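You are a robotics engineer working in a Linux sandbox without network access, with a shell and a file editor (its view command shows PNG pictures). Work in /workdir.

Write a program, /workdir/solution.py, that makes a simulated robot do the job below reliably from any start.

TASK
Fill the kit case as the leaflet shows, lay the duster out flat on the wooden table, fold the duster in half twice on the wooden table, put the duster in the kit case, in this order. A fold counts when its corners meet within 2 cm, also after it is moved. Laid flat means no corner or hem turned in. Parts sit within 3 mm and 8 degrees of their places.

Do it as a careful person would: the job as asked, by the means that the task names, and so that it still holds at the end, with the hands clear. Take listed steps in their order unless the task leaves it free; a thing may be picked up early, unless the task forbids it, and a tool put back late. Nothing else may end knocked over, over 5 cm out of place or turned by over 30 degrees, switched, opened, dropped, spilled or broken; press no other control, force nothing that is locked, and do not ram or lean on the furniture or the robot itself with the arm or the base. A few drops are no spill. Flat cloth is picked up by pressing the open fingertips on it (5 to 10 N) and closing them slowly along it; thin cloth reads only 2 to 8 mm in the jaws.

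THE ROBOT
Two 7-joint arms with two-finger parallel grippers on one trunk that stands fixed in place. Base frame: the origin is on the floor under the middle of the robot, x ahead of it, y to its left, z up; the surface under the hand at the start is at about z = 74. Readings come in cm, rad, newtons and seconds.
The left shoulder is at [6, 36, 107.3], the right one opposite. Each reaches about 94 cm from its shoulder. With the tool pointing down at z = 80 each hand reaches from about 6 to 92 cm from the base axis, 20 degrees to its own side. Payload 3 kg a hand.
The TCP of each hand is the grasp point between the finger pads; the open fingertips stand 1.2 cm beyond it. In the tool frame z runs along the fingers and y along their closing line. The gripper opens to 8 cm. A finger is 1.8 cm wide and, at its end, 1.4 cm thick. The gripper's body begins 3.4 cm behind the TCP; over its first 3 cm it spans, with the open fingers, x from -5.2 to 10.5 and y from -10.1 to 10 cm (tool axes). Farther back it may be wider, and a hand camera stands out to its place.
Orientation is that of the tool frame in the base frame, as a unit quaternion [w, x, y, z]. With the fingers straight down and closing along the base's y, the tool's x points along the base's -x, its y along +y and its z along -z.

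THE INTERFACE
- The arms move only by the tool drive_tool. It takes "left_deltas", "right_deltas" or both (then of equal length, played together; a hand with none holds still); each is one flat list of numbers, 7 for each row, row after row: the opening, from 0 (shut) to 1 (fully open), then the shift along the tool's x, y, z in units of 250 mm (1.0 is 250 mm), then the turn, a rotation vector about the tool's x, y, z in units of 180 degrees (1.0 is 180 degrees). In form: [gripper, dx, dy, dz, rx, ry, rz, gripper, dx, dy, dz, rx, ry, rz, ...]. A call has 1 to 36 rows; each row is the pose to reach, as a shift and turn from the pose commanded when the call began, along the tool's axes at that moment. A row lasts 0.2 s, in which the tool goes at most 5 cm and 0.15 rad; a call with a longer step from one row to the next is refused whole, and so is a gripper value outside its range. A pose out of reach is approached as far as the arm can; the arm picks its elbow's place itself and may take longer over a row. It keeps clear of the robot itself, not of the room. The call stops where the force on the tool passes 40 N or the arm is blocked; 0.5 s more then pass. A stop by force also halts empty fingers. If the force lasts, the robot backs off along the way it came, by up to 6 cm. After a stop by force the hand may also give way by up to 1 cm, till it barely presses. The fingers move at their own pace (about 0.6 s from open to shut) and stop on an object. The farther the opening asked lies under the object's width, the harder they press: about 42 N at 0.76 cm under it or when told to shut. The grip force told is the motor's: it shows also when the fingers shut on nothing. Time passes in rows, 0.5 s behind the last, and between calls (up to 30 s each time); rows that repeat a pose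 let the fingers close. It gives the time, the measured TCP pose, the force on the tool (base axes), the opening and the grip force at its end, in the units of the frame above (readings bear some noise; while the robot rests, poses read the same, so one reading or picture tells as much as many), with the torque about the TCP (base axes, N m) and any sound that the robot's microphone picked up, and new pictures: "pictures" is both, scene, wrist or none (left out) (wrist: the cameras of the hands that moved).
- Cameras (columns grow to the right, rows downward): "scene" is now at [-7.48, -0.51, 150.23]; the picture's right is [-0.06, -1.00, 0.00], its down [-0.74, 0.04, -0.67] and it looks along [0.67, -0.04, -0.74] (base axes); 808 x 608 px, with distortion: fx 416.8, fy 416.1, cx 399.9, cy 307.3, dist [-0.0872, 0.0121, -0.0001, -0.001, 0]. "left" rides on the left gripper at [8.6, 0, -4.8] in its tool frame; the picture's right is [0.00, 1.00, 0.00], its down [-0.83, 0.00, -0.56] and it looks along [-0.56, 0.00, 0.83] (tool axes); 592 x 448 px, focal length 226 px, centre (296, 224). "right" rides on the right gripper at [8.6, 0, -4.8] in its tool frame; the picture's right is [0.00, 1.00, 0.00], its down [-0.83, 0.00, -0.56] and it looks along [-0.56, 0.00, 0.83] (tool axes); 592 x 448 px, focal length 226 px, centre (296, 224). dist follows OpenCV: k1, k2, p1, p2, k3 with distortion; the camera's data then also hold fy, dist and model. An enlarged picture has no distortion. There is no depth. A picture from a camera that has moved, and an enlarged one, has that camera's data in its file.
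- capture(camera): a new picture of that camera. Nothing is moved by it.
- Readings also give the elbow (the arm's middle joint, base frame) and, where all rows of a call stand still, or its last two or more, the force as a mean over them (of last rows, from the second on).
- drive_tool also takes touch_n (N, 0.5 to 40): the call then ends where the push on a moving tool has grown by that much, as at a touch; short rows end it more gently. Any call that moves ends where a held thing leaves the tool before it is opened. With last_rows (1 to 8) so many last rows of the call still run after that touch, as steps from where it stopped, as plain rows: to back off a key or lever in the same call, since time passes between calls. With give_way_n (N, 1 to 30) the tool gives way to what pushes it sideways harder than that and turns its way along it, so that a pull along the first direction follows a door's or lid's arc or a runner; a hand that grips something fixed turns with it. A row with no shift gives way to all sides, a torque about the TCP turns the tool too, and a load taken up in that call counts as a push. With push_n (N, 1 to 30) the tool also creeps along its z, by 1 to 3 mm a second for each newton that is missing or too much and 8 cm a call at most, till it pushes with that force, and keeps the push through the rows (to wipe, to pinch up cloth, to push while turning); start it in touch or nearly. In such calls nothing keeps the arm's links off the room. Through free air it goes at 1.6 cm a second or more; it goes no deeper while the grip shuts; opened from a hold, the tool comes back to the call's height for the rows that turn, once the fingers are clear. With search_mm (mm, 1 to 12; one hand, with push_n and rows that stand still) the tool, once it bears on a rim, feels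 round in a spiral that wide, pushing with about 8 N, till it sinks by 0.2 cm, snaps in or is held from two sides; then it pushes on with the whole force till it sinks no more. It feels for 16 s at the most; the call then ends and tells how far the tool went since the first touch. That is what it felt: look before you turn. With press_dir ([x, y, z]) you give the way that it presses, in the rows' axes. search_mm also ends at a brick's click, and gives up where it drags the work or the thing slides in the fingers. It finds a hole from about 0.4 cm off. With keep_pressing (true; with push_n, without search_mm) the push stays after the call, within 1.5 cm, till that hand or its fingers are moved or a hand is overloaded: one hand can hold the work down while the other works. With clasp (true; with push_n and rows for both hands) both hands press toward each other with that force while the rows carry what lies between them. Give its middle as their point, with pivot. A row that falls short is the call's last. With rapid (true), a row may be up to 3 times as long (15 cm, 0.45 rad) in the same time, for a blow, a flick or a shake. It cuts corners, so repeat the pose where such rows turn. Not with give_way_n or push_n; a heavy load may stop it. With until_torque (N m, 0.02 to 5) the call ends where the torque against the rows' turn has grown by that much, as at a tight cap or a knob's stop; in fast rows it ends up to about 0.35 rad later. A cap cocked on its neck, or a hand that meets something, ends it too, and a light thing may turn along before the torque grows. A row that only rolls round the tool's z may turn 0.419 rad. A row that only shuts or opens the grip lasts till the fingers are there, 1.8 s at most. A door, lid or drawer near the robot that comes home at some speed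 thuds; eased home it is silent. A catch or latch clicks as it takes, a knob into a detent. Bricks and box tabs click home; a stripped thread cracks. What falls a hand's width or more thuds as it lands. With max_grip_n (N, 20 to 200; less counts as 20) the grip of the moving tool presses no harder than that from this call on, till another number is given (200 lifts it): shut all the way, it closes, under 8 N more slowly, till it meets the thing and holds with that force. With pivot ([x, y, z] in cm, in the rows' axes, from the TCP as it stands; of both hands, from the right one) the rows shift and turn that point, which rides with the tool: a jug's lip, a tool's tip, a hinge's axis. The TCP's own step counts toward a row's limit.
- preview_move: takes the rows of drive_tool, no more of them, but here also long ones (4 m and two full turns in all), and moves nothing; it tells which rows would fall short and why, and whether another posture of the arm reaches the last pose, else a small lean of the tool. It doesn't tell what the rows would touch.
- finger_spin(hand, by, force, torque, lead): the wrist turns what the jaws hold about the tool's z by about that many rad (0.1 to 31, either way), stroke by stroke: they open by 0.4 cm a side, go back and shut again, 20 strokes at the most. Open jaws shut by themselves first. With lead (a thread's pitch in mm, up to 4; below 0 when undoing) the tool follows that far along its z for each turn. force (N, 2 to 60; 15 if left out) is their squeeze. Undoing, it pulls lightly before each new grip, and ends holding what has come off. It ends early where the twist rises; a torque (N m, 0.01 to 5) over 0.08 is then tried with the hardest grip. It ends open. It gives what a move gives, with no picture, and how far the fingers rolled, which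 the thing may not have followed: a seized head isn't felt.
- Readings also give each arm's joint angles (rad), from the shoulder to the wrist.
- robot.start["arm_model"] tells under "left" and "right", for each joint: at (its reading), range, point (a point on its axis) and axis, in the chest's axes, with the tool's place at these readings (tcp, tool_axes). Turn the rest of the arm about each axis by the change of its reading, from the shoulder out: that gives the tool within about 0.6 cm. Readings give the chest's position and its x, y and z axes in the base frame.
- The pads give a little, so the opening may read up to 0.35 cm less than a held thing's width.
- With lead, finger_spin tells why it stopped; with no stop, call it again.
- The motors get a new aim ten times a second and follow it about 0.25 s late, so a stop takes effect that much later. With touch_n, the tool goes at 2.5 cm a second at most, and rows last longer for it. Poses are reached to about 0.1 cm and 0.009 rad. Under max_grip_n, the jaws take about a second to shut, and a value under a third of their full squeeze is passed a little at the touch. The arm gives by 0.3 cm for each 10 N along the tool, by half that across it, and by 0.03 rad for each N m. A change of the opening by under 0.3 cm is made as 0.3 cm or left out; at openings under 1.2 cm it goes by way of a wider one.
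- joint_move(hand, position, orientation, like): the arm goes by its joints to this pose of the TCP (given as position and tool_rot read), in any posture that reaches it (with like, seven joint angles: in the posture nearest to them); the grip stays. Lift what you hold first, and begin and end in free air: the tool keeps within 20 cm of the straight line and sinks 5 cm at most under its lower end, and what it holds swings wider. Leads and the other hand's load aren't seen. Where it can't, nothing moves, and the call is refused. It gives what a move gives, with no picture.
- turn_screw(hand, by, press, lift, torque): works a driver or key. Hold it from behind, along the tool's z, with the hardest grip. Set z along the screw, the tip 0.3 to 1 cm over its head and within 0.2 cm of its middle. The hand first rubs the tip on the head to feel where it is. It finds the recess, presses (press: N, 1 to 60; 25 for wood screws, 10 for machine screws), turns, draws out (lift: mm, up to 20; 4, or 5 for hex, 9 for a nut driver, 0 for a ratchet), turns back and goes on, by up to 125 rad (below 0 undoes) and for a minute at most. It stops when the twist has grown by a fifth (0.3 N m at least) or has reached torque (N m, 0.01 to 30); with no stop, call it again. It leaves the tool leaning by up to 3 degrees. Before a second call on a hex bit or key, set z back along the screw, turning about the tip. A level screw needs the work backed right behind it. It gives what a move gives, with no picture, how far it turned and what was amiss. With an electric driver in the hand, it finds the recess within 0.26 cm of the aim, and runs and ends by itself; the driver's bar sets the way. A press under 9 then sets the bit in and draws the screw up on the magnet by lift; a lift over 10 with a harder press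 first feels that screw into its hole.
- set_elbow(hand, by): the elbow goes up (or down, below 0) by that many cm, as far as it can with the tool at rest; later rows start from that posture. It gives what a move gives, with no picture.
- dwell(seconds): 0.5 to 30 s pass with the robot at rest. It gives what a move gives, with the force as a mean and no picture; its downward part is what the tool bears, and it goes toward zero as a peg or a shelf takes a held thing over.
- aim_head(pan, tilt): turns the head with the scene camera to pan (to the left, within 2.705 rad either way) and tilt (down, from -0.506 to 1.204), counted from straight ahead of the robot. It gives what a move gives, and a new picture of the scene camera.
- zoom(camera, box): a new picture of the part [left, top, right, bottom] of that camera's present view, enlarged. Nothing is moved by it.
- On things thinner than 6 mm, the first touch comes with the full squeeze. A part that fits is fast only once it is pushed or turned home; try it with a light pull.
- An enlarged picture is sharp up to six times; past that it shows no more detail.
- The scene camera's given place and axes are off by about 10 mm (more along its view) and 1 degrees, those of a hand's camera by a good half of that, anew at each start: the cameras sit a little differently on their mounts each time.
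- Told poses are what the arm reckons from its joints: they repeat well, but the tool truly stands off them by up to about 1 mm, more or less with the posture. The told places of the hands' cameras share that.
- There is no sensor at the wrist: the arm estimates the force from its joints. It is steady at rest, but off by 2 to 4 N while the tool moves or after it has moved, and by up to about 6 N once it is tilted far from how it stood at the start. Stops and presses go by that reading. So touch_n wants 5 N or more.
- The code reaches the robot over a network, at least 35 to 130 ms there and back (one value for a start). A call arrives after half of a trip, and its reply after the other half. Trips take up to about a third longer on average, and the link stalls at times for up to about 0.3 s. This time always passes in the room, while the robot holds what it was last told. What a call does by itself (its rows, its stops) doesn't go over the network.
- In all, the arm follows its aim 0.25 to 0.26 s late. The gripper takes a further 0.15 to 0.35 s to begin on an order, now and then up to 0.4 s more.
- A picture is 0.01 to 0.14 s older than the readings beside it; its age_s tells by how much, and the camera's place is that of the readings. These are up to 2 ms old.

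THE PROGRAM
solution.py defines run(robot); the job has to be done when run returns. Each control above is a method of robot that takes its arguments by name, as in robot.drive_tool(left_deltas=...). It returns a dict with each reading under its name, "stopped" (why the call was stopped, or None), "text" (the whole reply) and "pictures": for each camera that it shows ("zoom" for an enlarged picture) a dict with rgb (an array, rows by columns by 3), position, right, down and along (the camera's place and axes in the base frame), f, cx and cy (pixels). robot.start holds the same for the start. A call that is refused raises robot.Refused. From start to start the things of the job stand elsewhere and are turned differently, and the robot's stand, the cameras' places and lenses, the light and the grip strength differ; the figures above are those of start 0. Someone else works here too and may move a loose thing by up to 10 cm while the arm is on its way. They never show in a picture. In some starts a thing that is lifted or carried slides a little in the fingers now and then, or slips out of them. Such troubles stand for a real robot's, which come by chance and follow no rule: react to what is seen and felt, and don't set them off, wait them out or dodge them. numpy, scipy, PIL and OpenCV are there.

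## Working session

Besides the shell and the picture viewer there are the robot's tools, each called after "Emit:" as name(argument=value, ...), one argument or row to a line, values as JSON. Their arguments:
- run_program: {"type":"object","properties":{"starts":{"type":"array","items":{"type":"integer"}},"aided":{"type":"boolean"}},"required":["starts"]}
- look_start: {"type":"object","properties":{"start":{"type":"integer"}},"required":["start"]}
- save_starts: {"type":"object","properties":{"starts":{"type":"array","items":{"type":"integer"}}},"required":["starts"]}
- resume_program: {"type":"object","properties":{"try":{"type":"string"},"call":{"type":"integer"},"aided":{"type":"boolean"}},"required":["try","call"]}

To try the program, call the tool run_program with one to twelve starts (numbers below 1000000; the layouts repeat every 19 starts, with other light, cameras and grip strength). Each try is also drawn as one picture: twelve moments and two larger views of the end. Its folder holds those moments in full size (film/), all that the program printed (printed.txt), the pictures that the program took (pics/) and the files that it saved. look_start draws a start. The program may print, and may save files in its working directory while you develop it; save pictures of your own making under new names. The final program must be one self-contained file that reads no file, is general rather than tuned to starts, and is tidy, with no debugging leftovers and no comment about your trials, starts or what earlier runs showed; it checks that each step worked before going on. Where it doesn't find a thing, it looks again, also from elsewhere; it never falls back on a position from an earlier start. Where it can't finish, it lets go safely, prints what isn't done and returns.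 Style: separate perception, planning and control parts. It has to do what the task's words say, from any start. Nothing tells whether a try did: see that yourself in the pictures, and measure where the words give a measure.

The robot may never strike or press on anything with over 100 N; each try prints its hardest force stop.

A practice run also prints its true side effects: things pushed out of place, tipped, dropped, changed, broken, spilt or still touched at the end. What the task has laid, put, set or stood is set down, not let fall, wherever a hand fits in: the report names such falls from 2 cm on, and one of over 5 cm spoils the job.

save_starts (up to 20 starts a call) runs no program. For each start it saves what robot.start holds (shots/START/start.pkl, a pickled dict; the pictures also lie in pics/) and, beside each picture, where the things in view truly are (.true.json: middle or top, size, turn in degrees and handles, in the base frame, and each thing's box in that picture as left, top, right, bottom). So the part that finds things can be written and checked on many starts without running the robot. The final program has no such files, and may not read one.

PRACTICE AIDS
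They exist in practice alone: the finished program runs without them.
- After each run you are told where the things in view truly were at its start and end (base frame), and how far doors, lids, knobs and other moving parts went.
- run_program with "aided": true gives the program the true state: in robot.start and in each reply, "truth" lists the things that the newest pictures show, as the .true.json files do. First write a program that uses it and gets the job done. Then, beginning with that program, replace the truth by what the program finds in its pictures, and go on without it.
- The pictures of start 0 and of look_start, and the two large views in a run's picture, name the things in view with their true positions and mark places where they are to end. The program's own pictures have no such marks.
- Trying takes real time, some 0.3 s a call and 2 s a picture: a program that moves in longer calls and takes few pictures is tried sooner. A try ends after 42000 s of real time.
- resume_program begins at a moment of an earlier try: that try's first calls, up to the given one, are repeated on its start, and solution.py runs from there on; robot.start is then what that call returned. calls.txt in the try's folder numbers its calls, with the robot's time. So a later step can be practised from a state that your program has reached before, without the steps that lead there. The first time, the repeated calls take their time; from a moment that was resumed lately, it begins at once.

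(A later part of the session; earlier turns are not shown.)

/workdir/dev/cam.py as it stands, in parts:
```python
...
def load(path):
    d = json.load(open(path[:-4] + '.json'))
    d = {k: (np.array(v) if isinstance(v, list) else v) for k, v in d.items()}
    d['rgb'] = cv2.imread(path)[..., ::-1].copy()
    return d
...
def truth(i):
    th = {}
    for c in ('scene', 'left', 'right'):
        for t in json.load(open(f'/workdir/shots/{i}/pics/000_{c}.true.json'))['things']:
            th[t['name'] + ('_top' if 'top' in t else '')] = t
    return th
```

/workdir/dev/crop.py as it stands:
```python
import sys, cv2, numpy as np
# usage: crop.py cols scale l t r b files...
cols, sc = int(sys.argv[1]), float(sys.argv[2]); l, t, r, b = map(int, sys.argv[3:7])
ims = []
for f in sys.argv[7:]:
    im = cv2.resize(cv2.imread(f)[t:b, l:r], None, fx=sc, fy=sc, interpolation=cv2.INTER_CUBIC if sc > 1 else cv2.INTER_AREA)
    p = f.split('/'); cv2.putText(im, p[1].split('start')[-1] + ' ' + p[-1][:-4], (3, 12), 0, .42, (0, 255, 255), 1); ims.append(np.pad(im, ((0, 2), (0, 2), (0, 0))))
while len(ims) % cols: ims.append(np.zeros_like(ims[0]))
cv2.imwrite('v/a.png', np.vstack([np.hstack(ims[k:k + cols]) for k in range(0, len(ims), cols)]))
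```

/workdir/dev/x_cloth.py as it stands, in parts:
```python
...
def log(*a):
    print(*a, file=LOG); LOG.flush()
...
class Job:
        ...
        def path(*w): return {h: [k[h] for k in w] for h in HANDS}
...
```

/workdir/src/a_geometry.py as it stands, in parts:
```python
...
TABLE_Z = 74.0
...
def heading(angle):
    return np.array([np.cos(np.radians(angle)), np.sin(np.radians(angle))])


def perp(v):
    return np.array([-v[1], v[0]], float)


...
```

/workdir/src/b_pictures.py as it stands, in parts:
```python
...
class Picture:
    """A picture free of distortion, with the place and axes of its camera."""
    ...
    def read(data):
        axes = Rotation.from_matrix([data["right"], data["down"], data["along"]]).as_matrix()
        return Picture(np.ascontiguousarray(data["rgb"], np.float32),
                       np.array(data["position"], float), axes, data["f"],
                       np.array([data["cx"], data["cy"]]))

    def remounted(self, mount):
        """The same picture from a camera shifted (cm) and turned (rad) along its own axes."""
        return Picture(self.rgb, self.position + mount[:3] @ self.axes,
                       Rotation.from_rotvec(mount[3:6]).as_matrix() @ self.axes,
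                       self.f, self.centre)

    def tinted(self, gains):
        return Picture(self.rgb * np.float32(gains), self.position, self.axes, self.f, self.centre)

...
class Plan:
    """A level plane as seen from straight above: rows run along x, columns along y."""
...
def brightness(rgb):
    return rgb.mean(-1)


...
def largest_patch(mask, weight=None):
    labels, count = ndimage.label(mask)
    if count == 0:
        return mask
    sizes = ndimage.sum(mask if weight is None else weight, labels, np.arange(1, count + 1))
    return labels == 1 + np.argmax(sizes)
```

View /workdir/v/a.png

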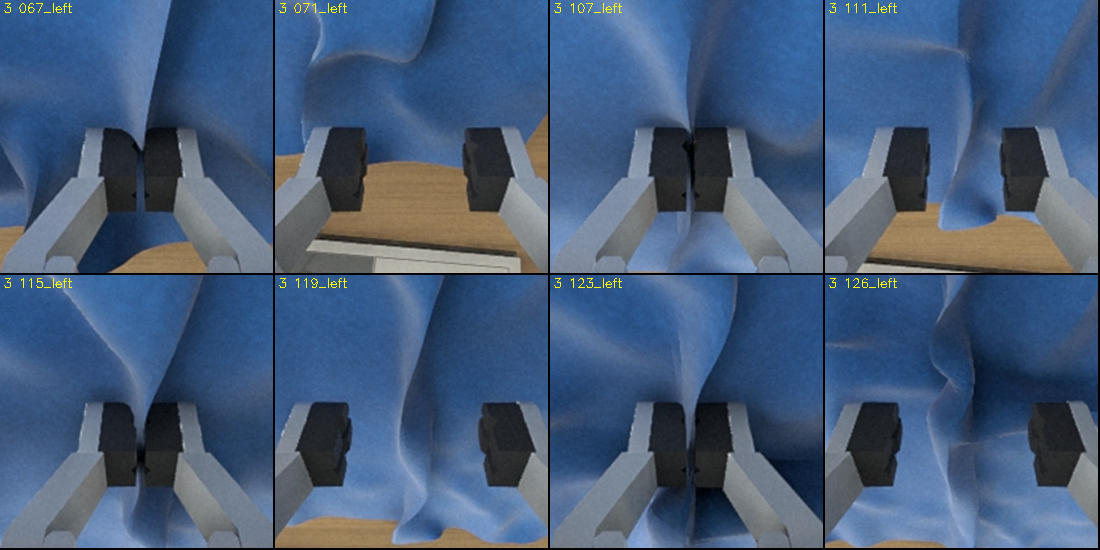

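```bash
cd /workdir && python3 dev/crop.py 4 0.62 40 0 520 416 runs/005_*/top_02_kite.png runs/005_*/top_03_lay0.png; cat dev/t_layout.py; python3 - <<'E'
import sys; sys.path.insert(0,'dev')
from cam import *
t=truth(0)
print([v for k,v in t.items() if 'leaflet' in k or 'table' in k])
E
```

```text
import pickle, glob
exec(open('src/a_geometry.py').read() + open('src/b_pictures.py').read())
np.set_printoptions(precision=3, suppress=True, linewidth=200)
# layout: holes (x, y, r) x4, slot (x, y, hx, hy), label (x, y, hx, hy)
lay0 = np.array([10.7, 8.1, 1.65, 10.7, 4.05, 1.27, 10.7, -.3, 1.95, 10.7, -4.45, 1.0, 10.7, -8.3, 2.95, .92, 6.9, 0, .65, 4.45])
def model(l):
    P, N = [], []
    a = np.linspace(0, 2 * np.pi, 32, endpoint=False); d = np.c_[np.cos(a), np.sin(a)]
    for k in range(4):
        P.append(l[3 * k:3 * k + 2] + l[3 * k + 2] * d); N.append(d)
    for (x, y, hx, hy), s in ((l[12:16], 1), (l[16:20], -1)):
        t = np.linspace(-.8, .8, 10)
        for sg in (-1, 1):
            P.append(np.c_[np.full(10, x + sg * hx), y + t * hy]); N.append(np.tile([sg * s, 0], (10, 1)))
            P.append(np.c_[x + t * hx, np.full(10, y + sg * hy)]); N.append(np.tile([0, sg * s], (10, 1)))
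    P, N = np.vstack(P), np.vstack(N)
    return np.c_[P, np.zeros(len(P))], np.c_[N, np.zeros(len(P))]
def template(cell):
    X, Y = np.meshgrid(np.arange(6, 14.2, cell), np.arange(-10.2, 10.2, cell), indexing='ij'); T = np.full(X.shape, .5, np.float32)
    for k in range(4): T[np.hypot(X - lay0[3 * k], Y - lay0[3 * k + 1]) < lay0[3 * k + 2]] = .15
    for (x, y, hx, hy), v in ((lay0[12:16], .15), (lay0[16:20], .7)): T[(abs(X - x) < hx) & (abs(Y - y) < hy)] = v
    return T
sets = []
for f in sorted(glob.glob('runs/007*/data.pkl')):
    D = pickle.load(open(f, 'rb')); c = np.array([D['txy'][0] - 15, D['txy'][1] - 27.5, 78])
    for h, names in (('r', ['r0', 'r1', 'r2', 'r3']), ('l', ['l0', 'l1', 'l2'])):
        obs = []
        for n in names:
            pic = Picture.read(D[n + '_z'])
            pl = Plan(pic, c[:2] + [3, -13.2], c[:2] + [17.2, 13.2], 78, .1)
            m = cv2.matchTemplate(brightness(pl.rgb), template(.1), cv2.TM_CCOEFF_NORMED)
            sh = np.array(np.unravel_index(m.argmax(), m.shape)) * .1 - 3
            P, N = model(lay0); P = P + c + np.r_[sh, 0]; mt = np.zeros(6); g = brightness(pic.rgb)
            for reach in (.5, .3, .2):
                px, nn, sc, st = trace_edges(pic.remounted(mt), g, P, N, reach)
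                ok = st > .2 * np.median(st)
                mt = optimize.least_squares(lambda q: np.r_[(((pic.remounted(q).project(P) - px) * nn).sum(1) / sc)[ok] / .02, q / [3, 3, 3, .1, .1, .1]], mt, loss='soft_l1').x
            obs.append((pic, px, nn, sc, ok))
        sets.append((f, h, c, obs))
def res(l, mt, c, obs, dz=0):
    P = model(l)[0] + c + [0, 0, dz]; out = []
    for pic, px, nn, sc, ok in obs:
        p = pic.remounted(mt)
        if len(mt) > 6: p.f = p.f * (1 + mt[6])
        out.append((((p.project(P) - px) * nn).sum(1) / sc)[ok])
    return np.concatenate(out)
l = lay0.copy(); M = [np.zeros(6) for s in sets]
def allres(q):
    return np.concatenate([res(q[:20], q[21 + 6 * i:27 + 6 * i], s[2], s[3], q[20]) for i, s in enumerate(sets)]) / .02
from scipy.sparse import lil_matrix
ns = [len(res(l, M[0], s[2], s[3])) for s in sets]; S = lil_matrix((sum(ns), 21 + 6 * len(sets))); S[:, :21] = 1; o = 0
for i, n in enumerate(ns): S[o:o + n, 21 + 6 * i:27 + 6 * i] = 1; o += n
q = optimize.least_squares(allres, np.r_[l, 0, np.zeros(6 * len(sets))], loss='soft_l1', jac_sparsity=S, x_scale='jac', max_nfev=60).x
l = q[:20]; print(l, 'dz', q[20])
for i, s in enumerate(sets):
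    mt = q[21 + 6 * i:27 + 6 * i]; r = res(l, mt, s[2], s[3], q[20])
    z = optimize.least_squares(lambda v: res(l, v[:7], s[2] + [v[7], v[8], 0], s[3], q[20]) / .02, np.r_[mt, 0, 0, 0], loss='soft_l1').x
    z2 = optimize.least_squares(lambda v: res(l, v[:6], s[2] + [v[6], v[7], 0], s[3], q[20]) / .02, np.r_[mt, 0, 0], loss='soft_l1')
    print(s[0][9:16], s[1], mt[:3], np.degrees(mt[3:]), 'mad %.3f' % np.median(abs(r)), '| f %.4f' % z[6], '| dxy', z2.x[6:], 'mad %.3f' % np.median(abs(z2.fun * .02)))
[{'name': 'wooden table', 'top': [70.0, -6.5, 74.0], 'size': [112.0, 68.0], 'yaw': 90.0}, {'name': 'leaflet', 'centre': [87.5, -15.6, 87.3], 'size': [42.0, 19.3, 26.5], 'yaw': -93.0, 'tilt': 0, 'foot_top_z': [74.0, 100.5], 'box': [304, 270, 511, 432]}]
```

View /workdir/v/a.png

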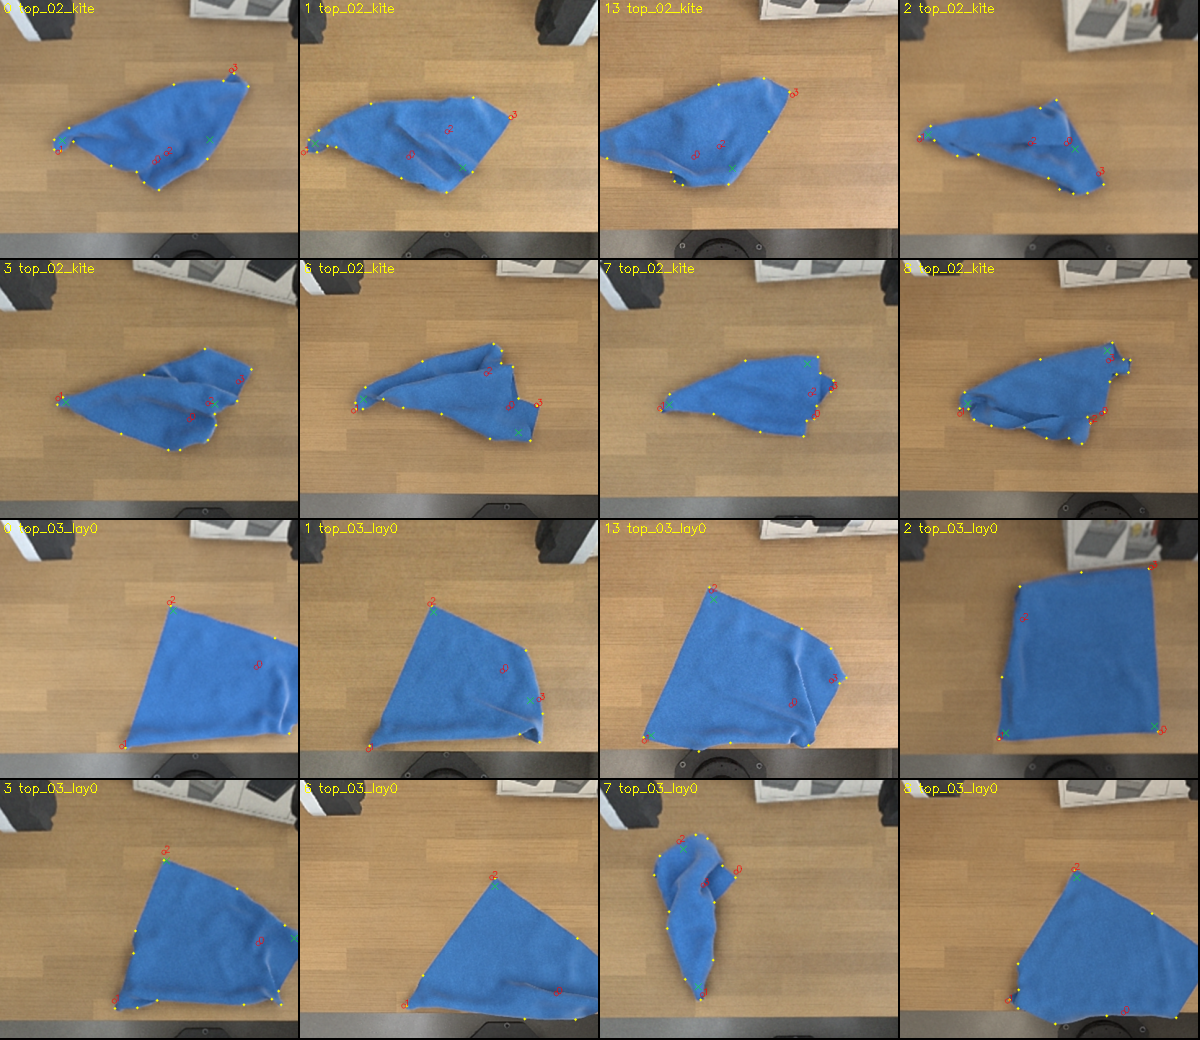

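```bash
cd /workdir && python3 - <<'E'
import sys; sys.path.insert(0,'dev')
from cam import *
for i in range(19):
    t=truth(i); tx,ty=t['wooden table_top']['top'][:2]; L=t['leaflet']; c=np.array(L['centre'][:2]); a=np.radians(L['yaw'])
    u=np.array([np.cos(a),np.sin(a)]); n=np.array([-u[1],u[0]]); n*=np.sign(n[0])
    A=c-n*L['size'][1]/2-u*21; B=c-n*L['size'][1]/2+u*21
    if A[1]<B[1]: A,B=B,A
    out=[]
    lo=max(ty+2.5,-8)
    hi=min(ty+36, -36+np.sqrt(78**2-(tx-2-6)**2)+15)
    for yc in (lo,(lo+hi)/2,hi):
        s=np.linspace(0,1,50)[:,None]*(B-A)+A
        m=abs(s[:,1]-yc)<19
        out.append(f"yc {yc:5.1f} depth {(s[m,0].min()-(tx-34)) if m.any() else 68:4.1f}")
    print(i,tx,ty,'left end',(A-[tx-34,0]).round(1),'right end',(B-[tx-34,0]).round(1),' | '.join(out), 'duster', t['duster']['centre'][:2])
E
```

```text
0 70.0 -6.5 left end [43.   5.9] right end [ 40.8 -36.1] yc  -4.0 depth 41.5 | yc  11.2 depth 42.2 | yc  26.3 depth 68.0 duster [63.3, 26.4]Traceback (most recent call last):
  File "<stdin>", line 4, in <module>
KeyError: 'leaflet'
```

```bash
cd /workdir && python3 - <<'E'
import sys; sys.path.insert(0,'dev')
from cam import *
for i in range(19):
    t=truth(i); tx,ty=t['wooden table_top']['top'][:2]
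    L=[v for k,v in t.items() if 'leaflet' in k]
    if not L: print(i, 'none', list(t)); continue
    L=L[0]; c=np.array(L.get('centre',L.get('top'))[:2]); a=np.radians(L['yaw'])
    u=np.array([np.cos(a),np.sin(a)]); n=np.array([-u[1],u[0]]); n*=np.sign(n[0])
    A=c-n*L['size'][1]/2-u*21; B=c-n*L['size'][1]/2+u*21
    if A[1]<B[1]: A,B=B,A
    out=[]
    lo=max(ty+2.5,-8)
    hi=min(ty+36, -36+np.sqrt(78**2-(tx-2-6)**2)+15)
    for yc in (lo,(lo+hi)/2,hi):
        s=np.linspace(0,1,50)[:,None]*(B-A)+A
        m=abs(s[:,1]-yc)<19
        out.append(f"yc {yc:5.1f} d {(s[m,0].min()-(tx-34)) if m.any() else 68:4.1f}")
    print(i,tx,ty,'L',(A-[tx-34,0]).round(1),'R',(B-[tx-34,0]).round(1),' | '.join(out), 'du', t['duster']['centre'][:2] if 'duster' in t else None)
E
```

```text
0 70.0 -6.5 L [43.   5.9] R [ 40.8 -36.1] yc  -4.0 d 41.5 | yc  11.2 d 42.2 | yc  26.3 d 68.0 du [63.3, 26.4]
1 none ['contact fluid bottle', 'swab tube', 'polish tin', 'dust brush', 'cleaning cartridge', 'duster', 'wooden table_top', 'kit case_top']
2 65.0 -11.5 L [35.8  4.8] R [ 40.2 -37. ] yc  -8.0 d 35.8 | yc   8.2 d 35.8 | yc  24.5 d 68.0 du [53.9, 13.9]
3 none ['contact fluid bottle', 'swab tube', 'polish tin', 'dust brush', 'cleaning cartridge', 'duster', 'wooden table_top', 'kit case_top', 'kit case']
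4 65.0 -11.5 L [36.9 11.3] R [ 36.9 -30.7] yc  -8.0 d 36.9 | yc   8.2 d 36.9 | yc  24.5 d 36.9 du [58.6, 15.0]
5 none ['contact fluid bottle', 'swab tube', 'polish tin', 'dust brush', 'cleaning cartridge', 'duster', 'wooden table_top', 'kit case_top']
6 75.0 -1.5 L [42.6 10.1] R [ 41.1 -31.9] yc   1.0 d 41.6 | yc  10.0 d 41.9 | yc  18.9 d 42.3 du [69.0, 32.7]
7 none ['contact fluid bottle', 'swab tube', 'polish tin', 'dust brush', 'cleaning cartridge', 'duster', 'wooden table_top', 'kit case_top', 'kit case']
8 65.0 -1.5 L [40.3 16.9] R [ 43.9 -25. ] yc   1.0 d 40.3 | yc  16.6 d 40.3 | yc  32.2 d 40.3 du [61.7, 25.6]
9 none ['contact fluid bottle', 'swab tube', 'polish tin', 'dust brush', 'cleaning cartridge', 'duster', 'wooden table_top', 'kit case_top', 'kit case']
10 none ['contact fluid bottle', 'swab tube', 'polish tin', 'dust brush', 'cleaning cartridge', 'duster', 'wooden table_top', 'kit case_top', 'kit case']
11 70.0 -11.5 L [39.8  9.1] R [ 45.7 -32.5] yc  -8.0 d 39.8 | yc   8.2 d 39.8 | yc  24.5 d 39.8 du [67.7, 25.0]
12 65.0 -11.5 L [37.4  8.5] R [ 39.6 -33.5] yc  -8.0 d 37.4 | yc   8.2 d 37.4 | yc  24.5 d 37.4 du [54.5, 15.4]
13 65.0 -21.5 L [40.7 -3.7] R [ 42.2 -45.7] yc  -8.0 d 40.7 | yc   3.2 d 40.7 | yc  14.5 d 40.7 du [56.8, 15.5]
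14 75.0 -1.5 L [41.6  6.9] R [ 38. -35.] yc   1.0 d 39.5 | yc  10.0 d 40.3 | yc  18.9 d 41.0 du [68.2, 31.0]
15 60.0 -6.5 L [36.4 13.3] R [ 43.7 -28.1] yc  -4.0 d 36.4 | yc  12.8 d 36.4 | yc  29.5 d 36.4 du [54.4, 27.2]
16 none ['contact fluid bottle', 'swab tube', 'polish tin', 'dust brush', 'cleaning cartridge', 'duster', 'wooden table_top', 'kit case_top', 'kit case']
17 60.0 -16.5 L [46.6 -1.3] R [ 40.  -42.8] yc  -8.0 d 42.5 | yc   5.8 d 44.7 | yc  19.5 d 68.0 du [48.2, 10.9]
18 none ['contact fluid bottle', 'swab tube', 'polish tin', 'dust brush', 'cleaning cartridge', 'duster', 'wooden table_top', 'kit case_top', 'kit case']
```

```bash
cd /workdir && cat > dev/t_table0.py <<'E'
import pickle, glob
exec(''.join(open(f).read() for f in sorted(glob.glob('src/[abc]_*.py'))))
M = pickle.load(open('dev/mounts.pkl','rb'))
rows=[]
for f in list(M)[:10:3]:
    D = pickle.load(open(f,'rb')); mr, ml, c = M[f]; r=[]
    for n, m in (('first_left', ml), ('first_right', mr), ('l1', ml)):
        pl = Plan(Picture.read(D[n]).remounted(m), (20,-85), (120,65), 74, .4)
        r.append(pl.rgb[::-1, ::-1, ::-1].astype(np.uint8))
    rows.append(np.hstack(r))
cv2.imwrite('v/a.png', np.vstack(rows))
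E
python3 dev/t_table0.py
```

```text
(no output)
```

View /workdir/v/a.png

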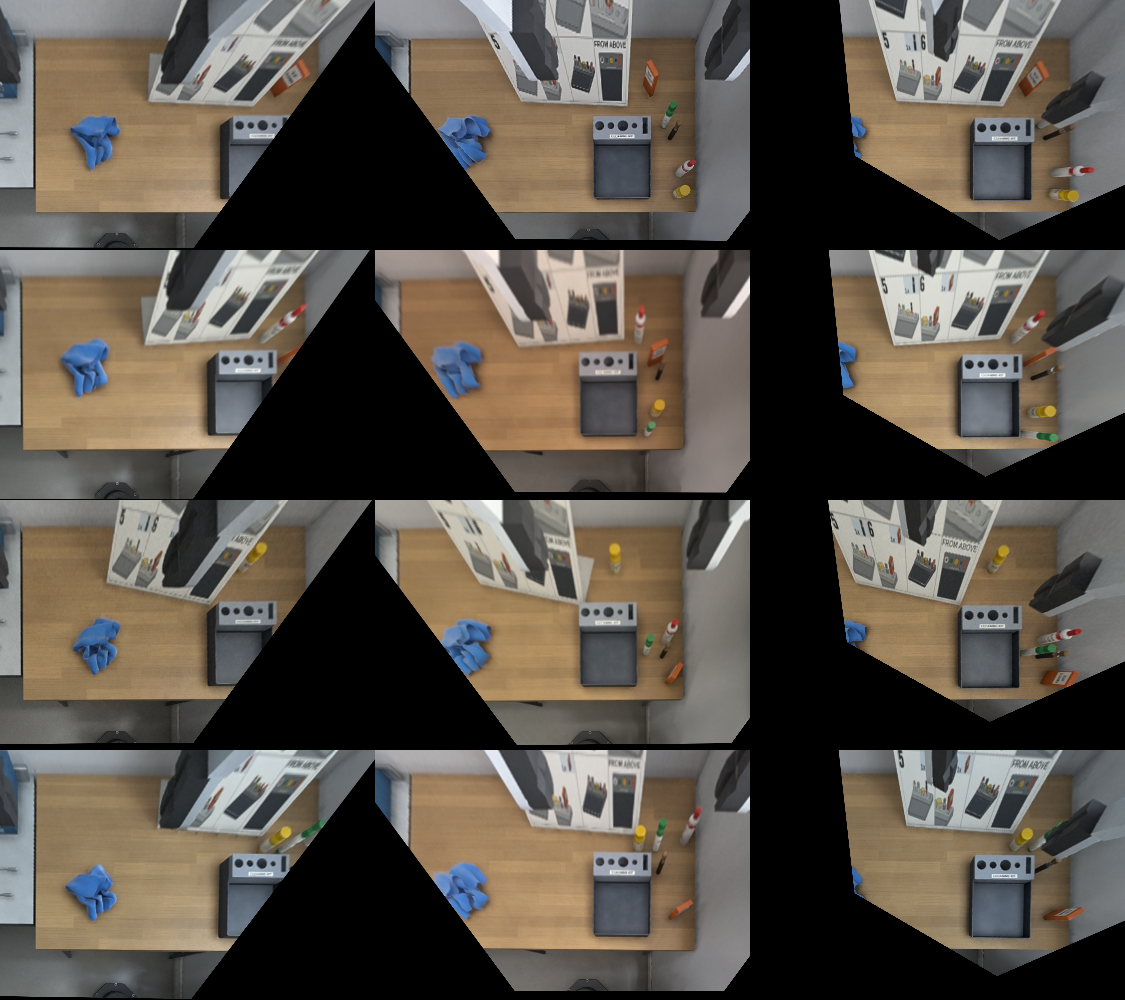

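```bash
cd /workdir && cat > src/d_table.py <<'E'


LEAFLET_WIDTH, LEAFLET_HEIGHT, LEAFLET_DEPTH, LEAFLET_LEAN = 42.0, 26.5, 19.5, 27.0
WOOD = np.float32([160, 125, 85])    # the table's colour, to which pictures are balanced


def hues(rgb):
    """Colour without brightness."""
    return np.log((rgb[..., [0, 2]] + 4) / (rgb[..., [1]] + 4))


def wood_gains(picture):
    """The gains that give the table in this picture its standard colour."""
    rgb = cv2.blur(picture.rgb, (5, 5))[::3, ::3].reshape(-1, 3)
    hue = hues(rgb)
    brown = (hue[:, 0] > 0.1) & (hue[:, 0] < 0.5) & (hue[:, 1] < -0.18) & (hue[:, 1] > -0.8)
    return WOOD / np.median(rgb[brown], axis=0) if brown.sum() > 200 else np.ones(3)


def is_wood(rgb):
    return np.all(np.abs(hues(rgb) - hues(WOOD)) < [0.11, 0.2], axis=-1) & (brightness(rgb) > 45)


class Table:
    """The edges of the table top, and the foot of the leaflet that stands on it."""

    def __init__(self, pictures):
        plans = [Plan(picture, (10, -100), (130, 80), TABLE_Z, 0.3) for picture in pictures]
        wood = np.any([is_wood(plan.rgb) & plan.seen for plan in plans], axis=0)
        wood = largest_patch(ndimage.binary_opening(wood, iterations=2))
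        places = plans[0].places
        rows, columns = (np.flatnonzero(wood.sum(axis) > 40) for axis in (1, 0))
        self.found = len(rows) > 100 and len(columns) > 300
        if not self.found:
            return
        self.front, self.back = places[rows[[0, -1]], 0, 0] + [-0.15, 0.15]
        self.right, self.left = places[0, columns[[0, -1]], 1] + [-0.15, 0.15]
        paper = sum(plan.seen * (brightness(plan.rgb) > 135) * (np.abs(hues(plan.rgb)[..., 1]) < 0.17)
                    for plan in plans) / np.maximum(sum(plan.seen * 1.0 for plan in plans), 1)
        self.leaflet, match = self.match_leaflet(plans[0], paper * self.holds(places, 1.0))
        self.found = match > 0.3

    def holds(self, points, margin=0.0):
        low, high = np.array([self.front, self.right]), np.array([self.back, self.left])
        return np.all((points[..., :2] > low + margin) & (points[..., :2] < high - margin), axis=-1)

    @staticmethod
    def match_leaflet(plan, paper):
        """The right and left end of the straight edge at which the paper begins, and the match."""
        best = (0.0, None)
        x, y = np.meshgrid(*[np.arange(-24, 24.1, plan.cell)] * 2, indexing="ij")
        for slant in np.arange(-30, 31, 1.5):
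            back = heading(slant)
            behind, along = x * back[0] + y * back[1], np.abs(y * back[0] - x * back[1])
            strip = (behind > 0) & (behind < 2) & (along < LEAFLET_WIDTH / 2)
            before = (behind < 0) & (behind > -2) & (along < LEAFLET_WIDTH / 2)
            kernel = np.float32(strip / strip.sum() - before / before.sum())
            scores = cv2.filter2D(np.float32(paper), -1, kernel, borderType=cv2.BORDER_CONSTANT)
            if scores.max() > best[0]:
                middle = plan.places[np.unravel_index(scores.argmax(), scores.shape)] - 0.5 * back
                best = (scores.max(), middle + np.outer([-0.5, 0.5], perp(back)) * LEAFLET_WIDTH)
        return best[1], best[0]

    def clear_to(self, right, left):
        """How far back the table is bare of the leaflet between these two values of y."""
        foot = np.linspace(*self.leaflet, 43)
        return min([self.back, *foot[(foot[:, 1] > right) & (foot[:, 1] < left), 0]])
E
cat > dev/t_table.py <<'E'
import pickle, glob, time, sys
sys.path.insert(0,'dev')
exec(''.join(open(f).read() for f in sorted(glob.glob('src/[abcd]_*.py'))))
np.set_printoptions(precision=1, suppress=True, linewidth=200)
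M = pickle.load(open('dev/mounts.pkl','rb'))
for f in M:
    D = pickle.load(open(f,'rb')); mr, ml, c = M[f]; tx, ty = D['txy']
    P = [Picture.read(D[n]).remounted(m) for n, m in (('first_left', ml), ('first_right', mr))]
    G = [wood_gains(p) for p in P]
    t0 = time.time(); T = Table([p.tinted(g) for p, g in zip(P, G)])
    L = [t for t in D['truth'] if t['name'] == 'leaflet']; e = None
    if L:
        L = L[0]; c = np.array(L['centre'][:2]); u = heading(L['yaw']); n = perp(u)
        e = T.leaflet - np.array([c - n * 9.65 + u * 21, c - n * 9.65 - u * 21])
    print(f[9:16], T.found, np.array([T.front - tx + 34, T.back - tx - 34, T.right - ty + 56, T.left - ty - 56]), (T.leaflet - [T.front, 0]).ravel(), None if e is None else e.ravel(), G[0].round(2), round(time.time() - t0, 1))
E
python3 dev/t_table.py
```

```text
start0/ True [-1.5  0.7 -1.1  1.2] [ 42.4 -35.4  44.5   6.5] [0.  0.6 0.  0.6] [1.  0.9 0.8] 0.6
start1/ True [-1.2  0.7 -1.   1.3] [ 44.4 -58.8  38.9 -17.1] None [0.9 0.8 0.8] 0.6
start15 True [-1.1  0.8 -1.1  1.2] [ 44.3 -28.1  37.8  13.4] [-0.6 -0.1  0.2  0.1] [1.  0.9 0.9] 0.7
start16 True [-1.7  0.8 -1.   1.6] [ 44.5 -35.2  41.2   6.7] None [0.9 0.9 0.8] 0.5
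start17 True [-1.4  1.1 -1.   1.9] [ 41.4 -42.4  47.9  -0.9] [-0.1  0.5 -0.1  0.5] [1.  0.9 0.9] 0.4
start2/ True [-1.3  0.6 -0.9  1.4] [ 41.1 -36.3  36.8   5.4] [-0.4  0.7 -0.4  0.7] [1.1 1.1 1.1] 0.5
start3/ True [-2.   0.5 -1.   1.3] [ 38.2 -17.8  46.9  23.2] None [1.1 1.  1. ] 0.5
start5/ True [-1.   1.2 -0.8  1.2] [ 49.7 -60.1  36.7 -20.2] None [1.1 1.  0.9] 0.4
start7/ True [-2.5  1.5 -1.1  0.9] [ 47.  -30.4  45.9  11.6] None [1.  1.  0.9] 0.5
start9/ True [-2.   1.4 -0.8  1.2] [ 46.3 -39.3  49.6   2.6] None [1.  0.9 0.8] 0.5
```

```bash
cd /workdir && python3 - <<'E'
s=open('src/d_table.py').read()
s=s.replace("""        wood = np.any([is_wood(plan.rgb) & plan.seen for plan in plans], axis=0)""","""        wood = np.any([is_wood(plan.rgb) & plan.seen for plan in plans], axis=0)""")
s=s.replace("(brightness(rgb) > 45)","(brightness(rgb) > 70)")
open('src/d_table.py','w').write(s)
E
python3 dev/t_table.py; cat > dev/t_table0.py <<'E'
import pickle, glob
exec(''.join(open(f).read() for f in sorted(glob.glob('src/[abcd]_*.py'))))
M = pickle.load(open('dev/mounts.pkl','rb'))
for f in list(M)[6:10]:
    D = pickle.load(open(f,'rb')); mr, ml, c = M[f]; tx, ty = D['txy']
    for n, m in (('first_left', ml), ('r1', mr)):
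        p = Picture.read(D[n]).remounted(m); p = p.tinted(wood_gains(p))
        pl = Plan(p, (tx-38,ty+(20 if n[0]=='f' else -15)), (tx-32,ty+(26 if n[0]=='f' else -10)), 74, .3)
        print(n, round(p.position[0]-tx+35), brightness(pl.rgb).mean(1).astype(int), is_wood(pl.rgb).mean(1).round().astype(int))
E
python3 dev/t_table0.py
```

```text
start0/ True [-1.5  0.7  0.1  1.2] [ 42.4 -35.4  44.5   6.5] [0.  0.6 0.  0.6] [1.  0.9 0.8] 0.5
first_left -10 [ 68  67  67  65  66  65  64  64  62  59 103 139 137 137 137 136 136 135
 134 137] [0 0 0 0 0 0 0 0 0 0 1 1 1 1 1 1 1 1 1 1]
r1 19 [0 0 0 0 0 0 0 0 0 0 0 0 0 0 0 0 0 0 0 0] [0 0 0 0 0 0 0 0 0 0 0 0 0 0 0 0 0 0 0 0]
first_left -1 [ 65  65  64  63  61  61  60  60  60  60  57 129 146 146 145 144 146 146
 143 146] [0 0 0 0 0 0 0 0 0 0 0 1 1 1 1 1 1 1 1 1]
r1 19 [0 0 0 0 0 0 0 0 0 0 0 0 0 0 0 0 0 0 0 0] [0 0 0 0 0 0 0 0 0 0 0 0 0 0 0 0 0 0 0 0]
first_left -15 [ 61  60  59  60  60  60  58  57  59  88 134 136 134 133 134 135 134 130
 135 135] [0 0 0 0 0 0 0 0 0 1 1 1 1 1 1 1 1 1 1 1]
r1 19 [0 0 0 0 0 0 0 0 0 0 0 0 0 0 0 0 0 0 0 0] [0 0 0 0 0 0 0 0 0 0 0 0 0 0 0 0 0 0 0 0]
first_left -11 [ 66  66  65  65  64  64  64  63  59  60 124 137 136 135 135 137 137 135
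 136 137] [0 0 0 0 0 0 0 0 0 0 1 1 1 1 1 1 1 1 1 1]
r1 19 [0 0 0 0 0 0 0 0 0 0 0 0 0 0 0 0 0 0 0 0] [0 0 0 0 0 0 0 0 0 0 0 0 0 0 0 0 0 0 0 0]Traceback (most recent call last):
  File "/workdir/dev/t_table.py", line 15, in <module>
    print(f[9:16], T.found, np.array([T.front - tx + 34, T.back - tx - 34, T.right - ty + 56, T.left - ty - 56]), (T.leaflet - [T.front, 0]).ravel(), None if e is None else e.ravel(), G[0].round(2), round(time.time() - t0, 1))
                                      ^^^^^^^
AttributeError: 'Table' object has no attribute 'front'
```

```bash
cd /workdir && python3 - <<'E'
s=open('src/d_table.py').read()
a=s.index("        wood = np.any([is_wood"); b=s.index("        paper = sum(")
s=s[:a]+"""        wood = np.any([is_wood(plan.rgb) & plan.seen for plan in plans], axis=0)
        wood = ndimage.binary_opening(wood, iterations=3)
        wood &= largest_patch(ndimage.binary_dilation(wood, iterations=10))
        places = plans[0].places
        rows, columns = (np.flatnonzero(wood.sum(axis) > 40) for axis in (1, 0))
        self.found = len(rows) > 100 and len(columns) > 300
        if not self.found:
            return
        self.front = places[int(np.percentile(wood[:, columns].argmax(0), 60)), 0, 0]
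        self.back = places[rows[-1], 0, 0]
        self.right, self.left = places[0, columns[[0, -1]], 1]
"""+s[b:]
s=s.replace("(brightness(rgb) > 70)","(brightness(rgb) > 55)")
open('src/d_table.py','w').write(s)
E
python3 dev/t_table.py
```

```text
start0/ True [-1.4  0.5 -0.9  1.1] [ 42.2 -35.4  44.4   6.5] [0.  0.6 0.  0.6] [1.  0.9 0.8] 0.5
start1/ True [-1.1  0.5 -0.8  1.2] [ 44.2 -58.8  38.8 -17.1] None [0.9 0.8 0.8] 0.5
start15 True [-1.   0.6 -0.9  1.1] [ 44.2 -28.1  37.6  13.4] [-0.6 -0.1  0.2  0.1] [1.  0.9 0.9] 0.5
start16 True [-1.6  0.6 -0.8  1.2] [ 44.3 -35.2  41.1   6.7] None [0.9 0.9 0.8] 0.6
start17 True [-1.   0.9 -0.8  1.5] [ 40.9 -42.4  47.5  -0.9] [-0.1  0.5 -0.1  0.5] [1.  0.9 0.9] 0.6
start2/ True [-0.9  0.4 -0.7  1.3] [ 40.7 -36.3  36.3   5.4] [-0.4  0.7 -0.4  0.7] [1.1 1.1 1.1] 0.5
start3/ True [-1.6  0.3 -0.8  1.2] [ 37.7 -17.8  46.5  23.2] None [1.1 1.  1. ] 0.5
start5/ True [-0.9  1.  -0.6  1.1] [ 49.5 -60.1  36.5 -20.2] None [1.1 1.  0.9] 0.5
start7/ True [-1.8  1.3 -0.9  0.8] [ 46.2 -30.4  45.2  11.6] None [1.  1.  0.9] 0.4
start9/ True [-1.6  1.2 -0.6  1.1] [ 45.9 -39.3  49.1   2.6] None [1.  0.9 0.8] 0.4
```

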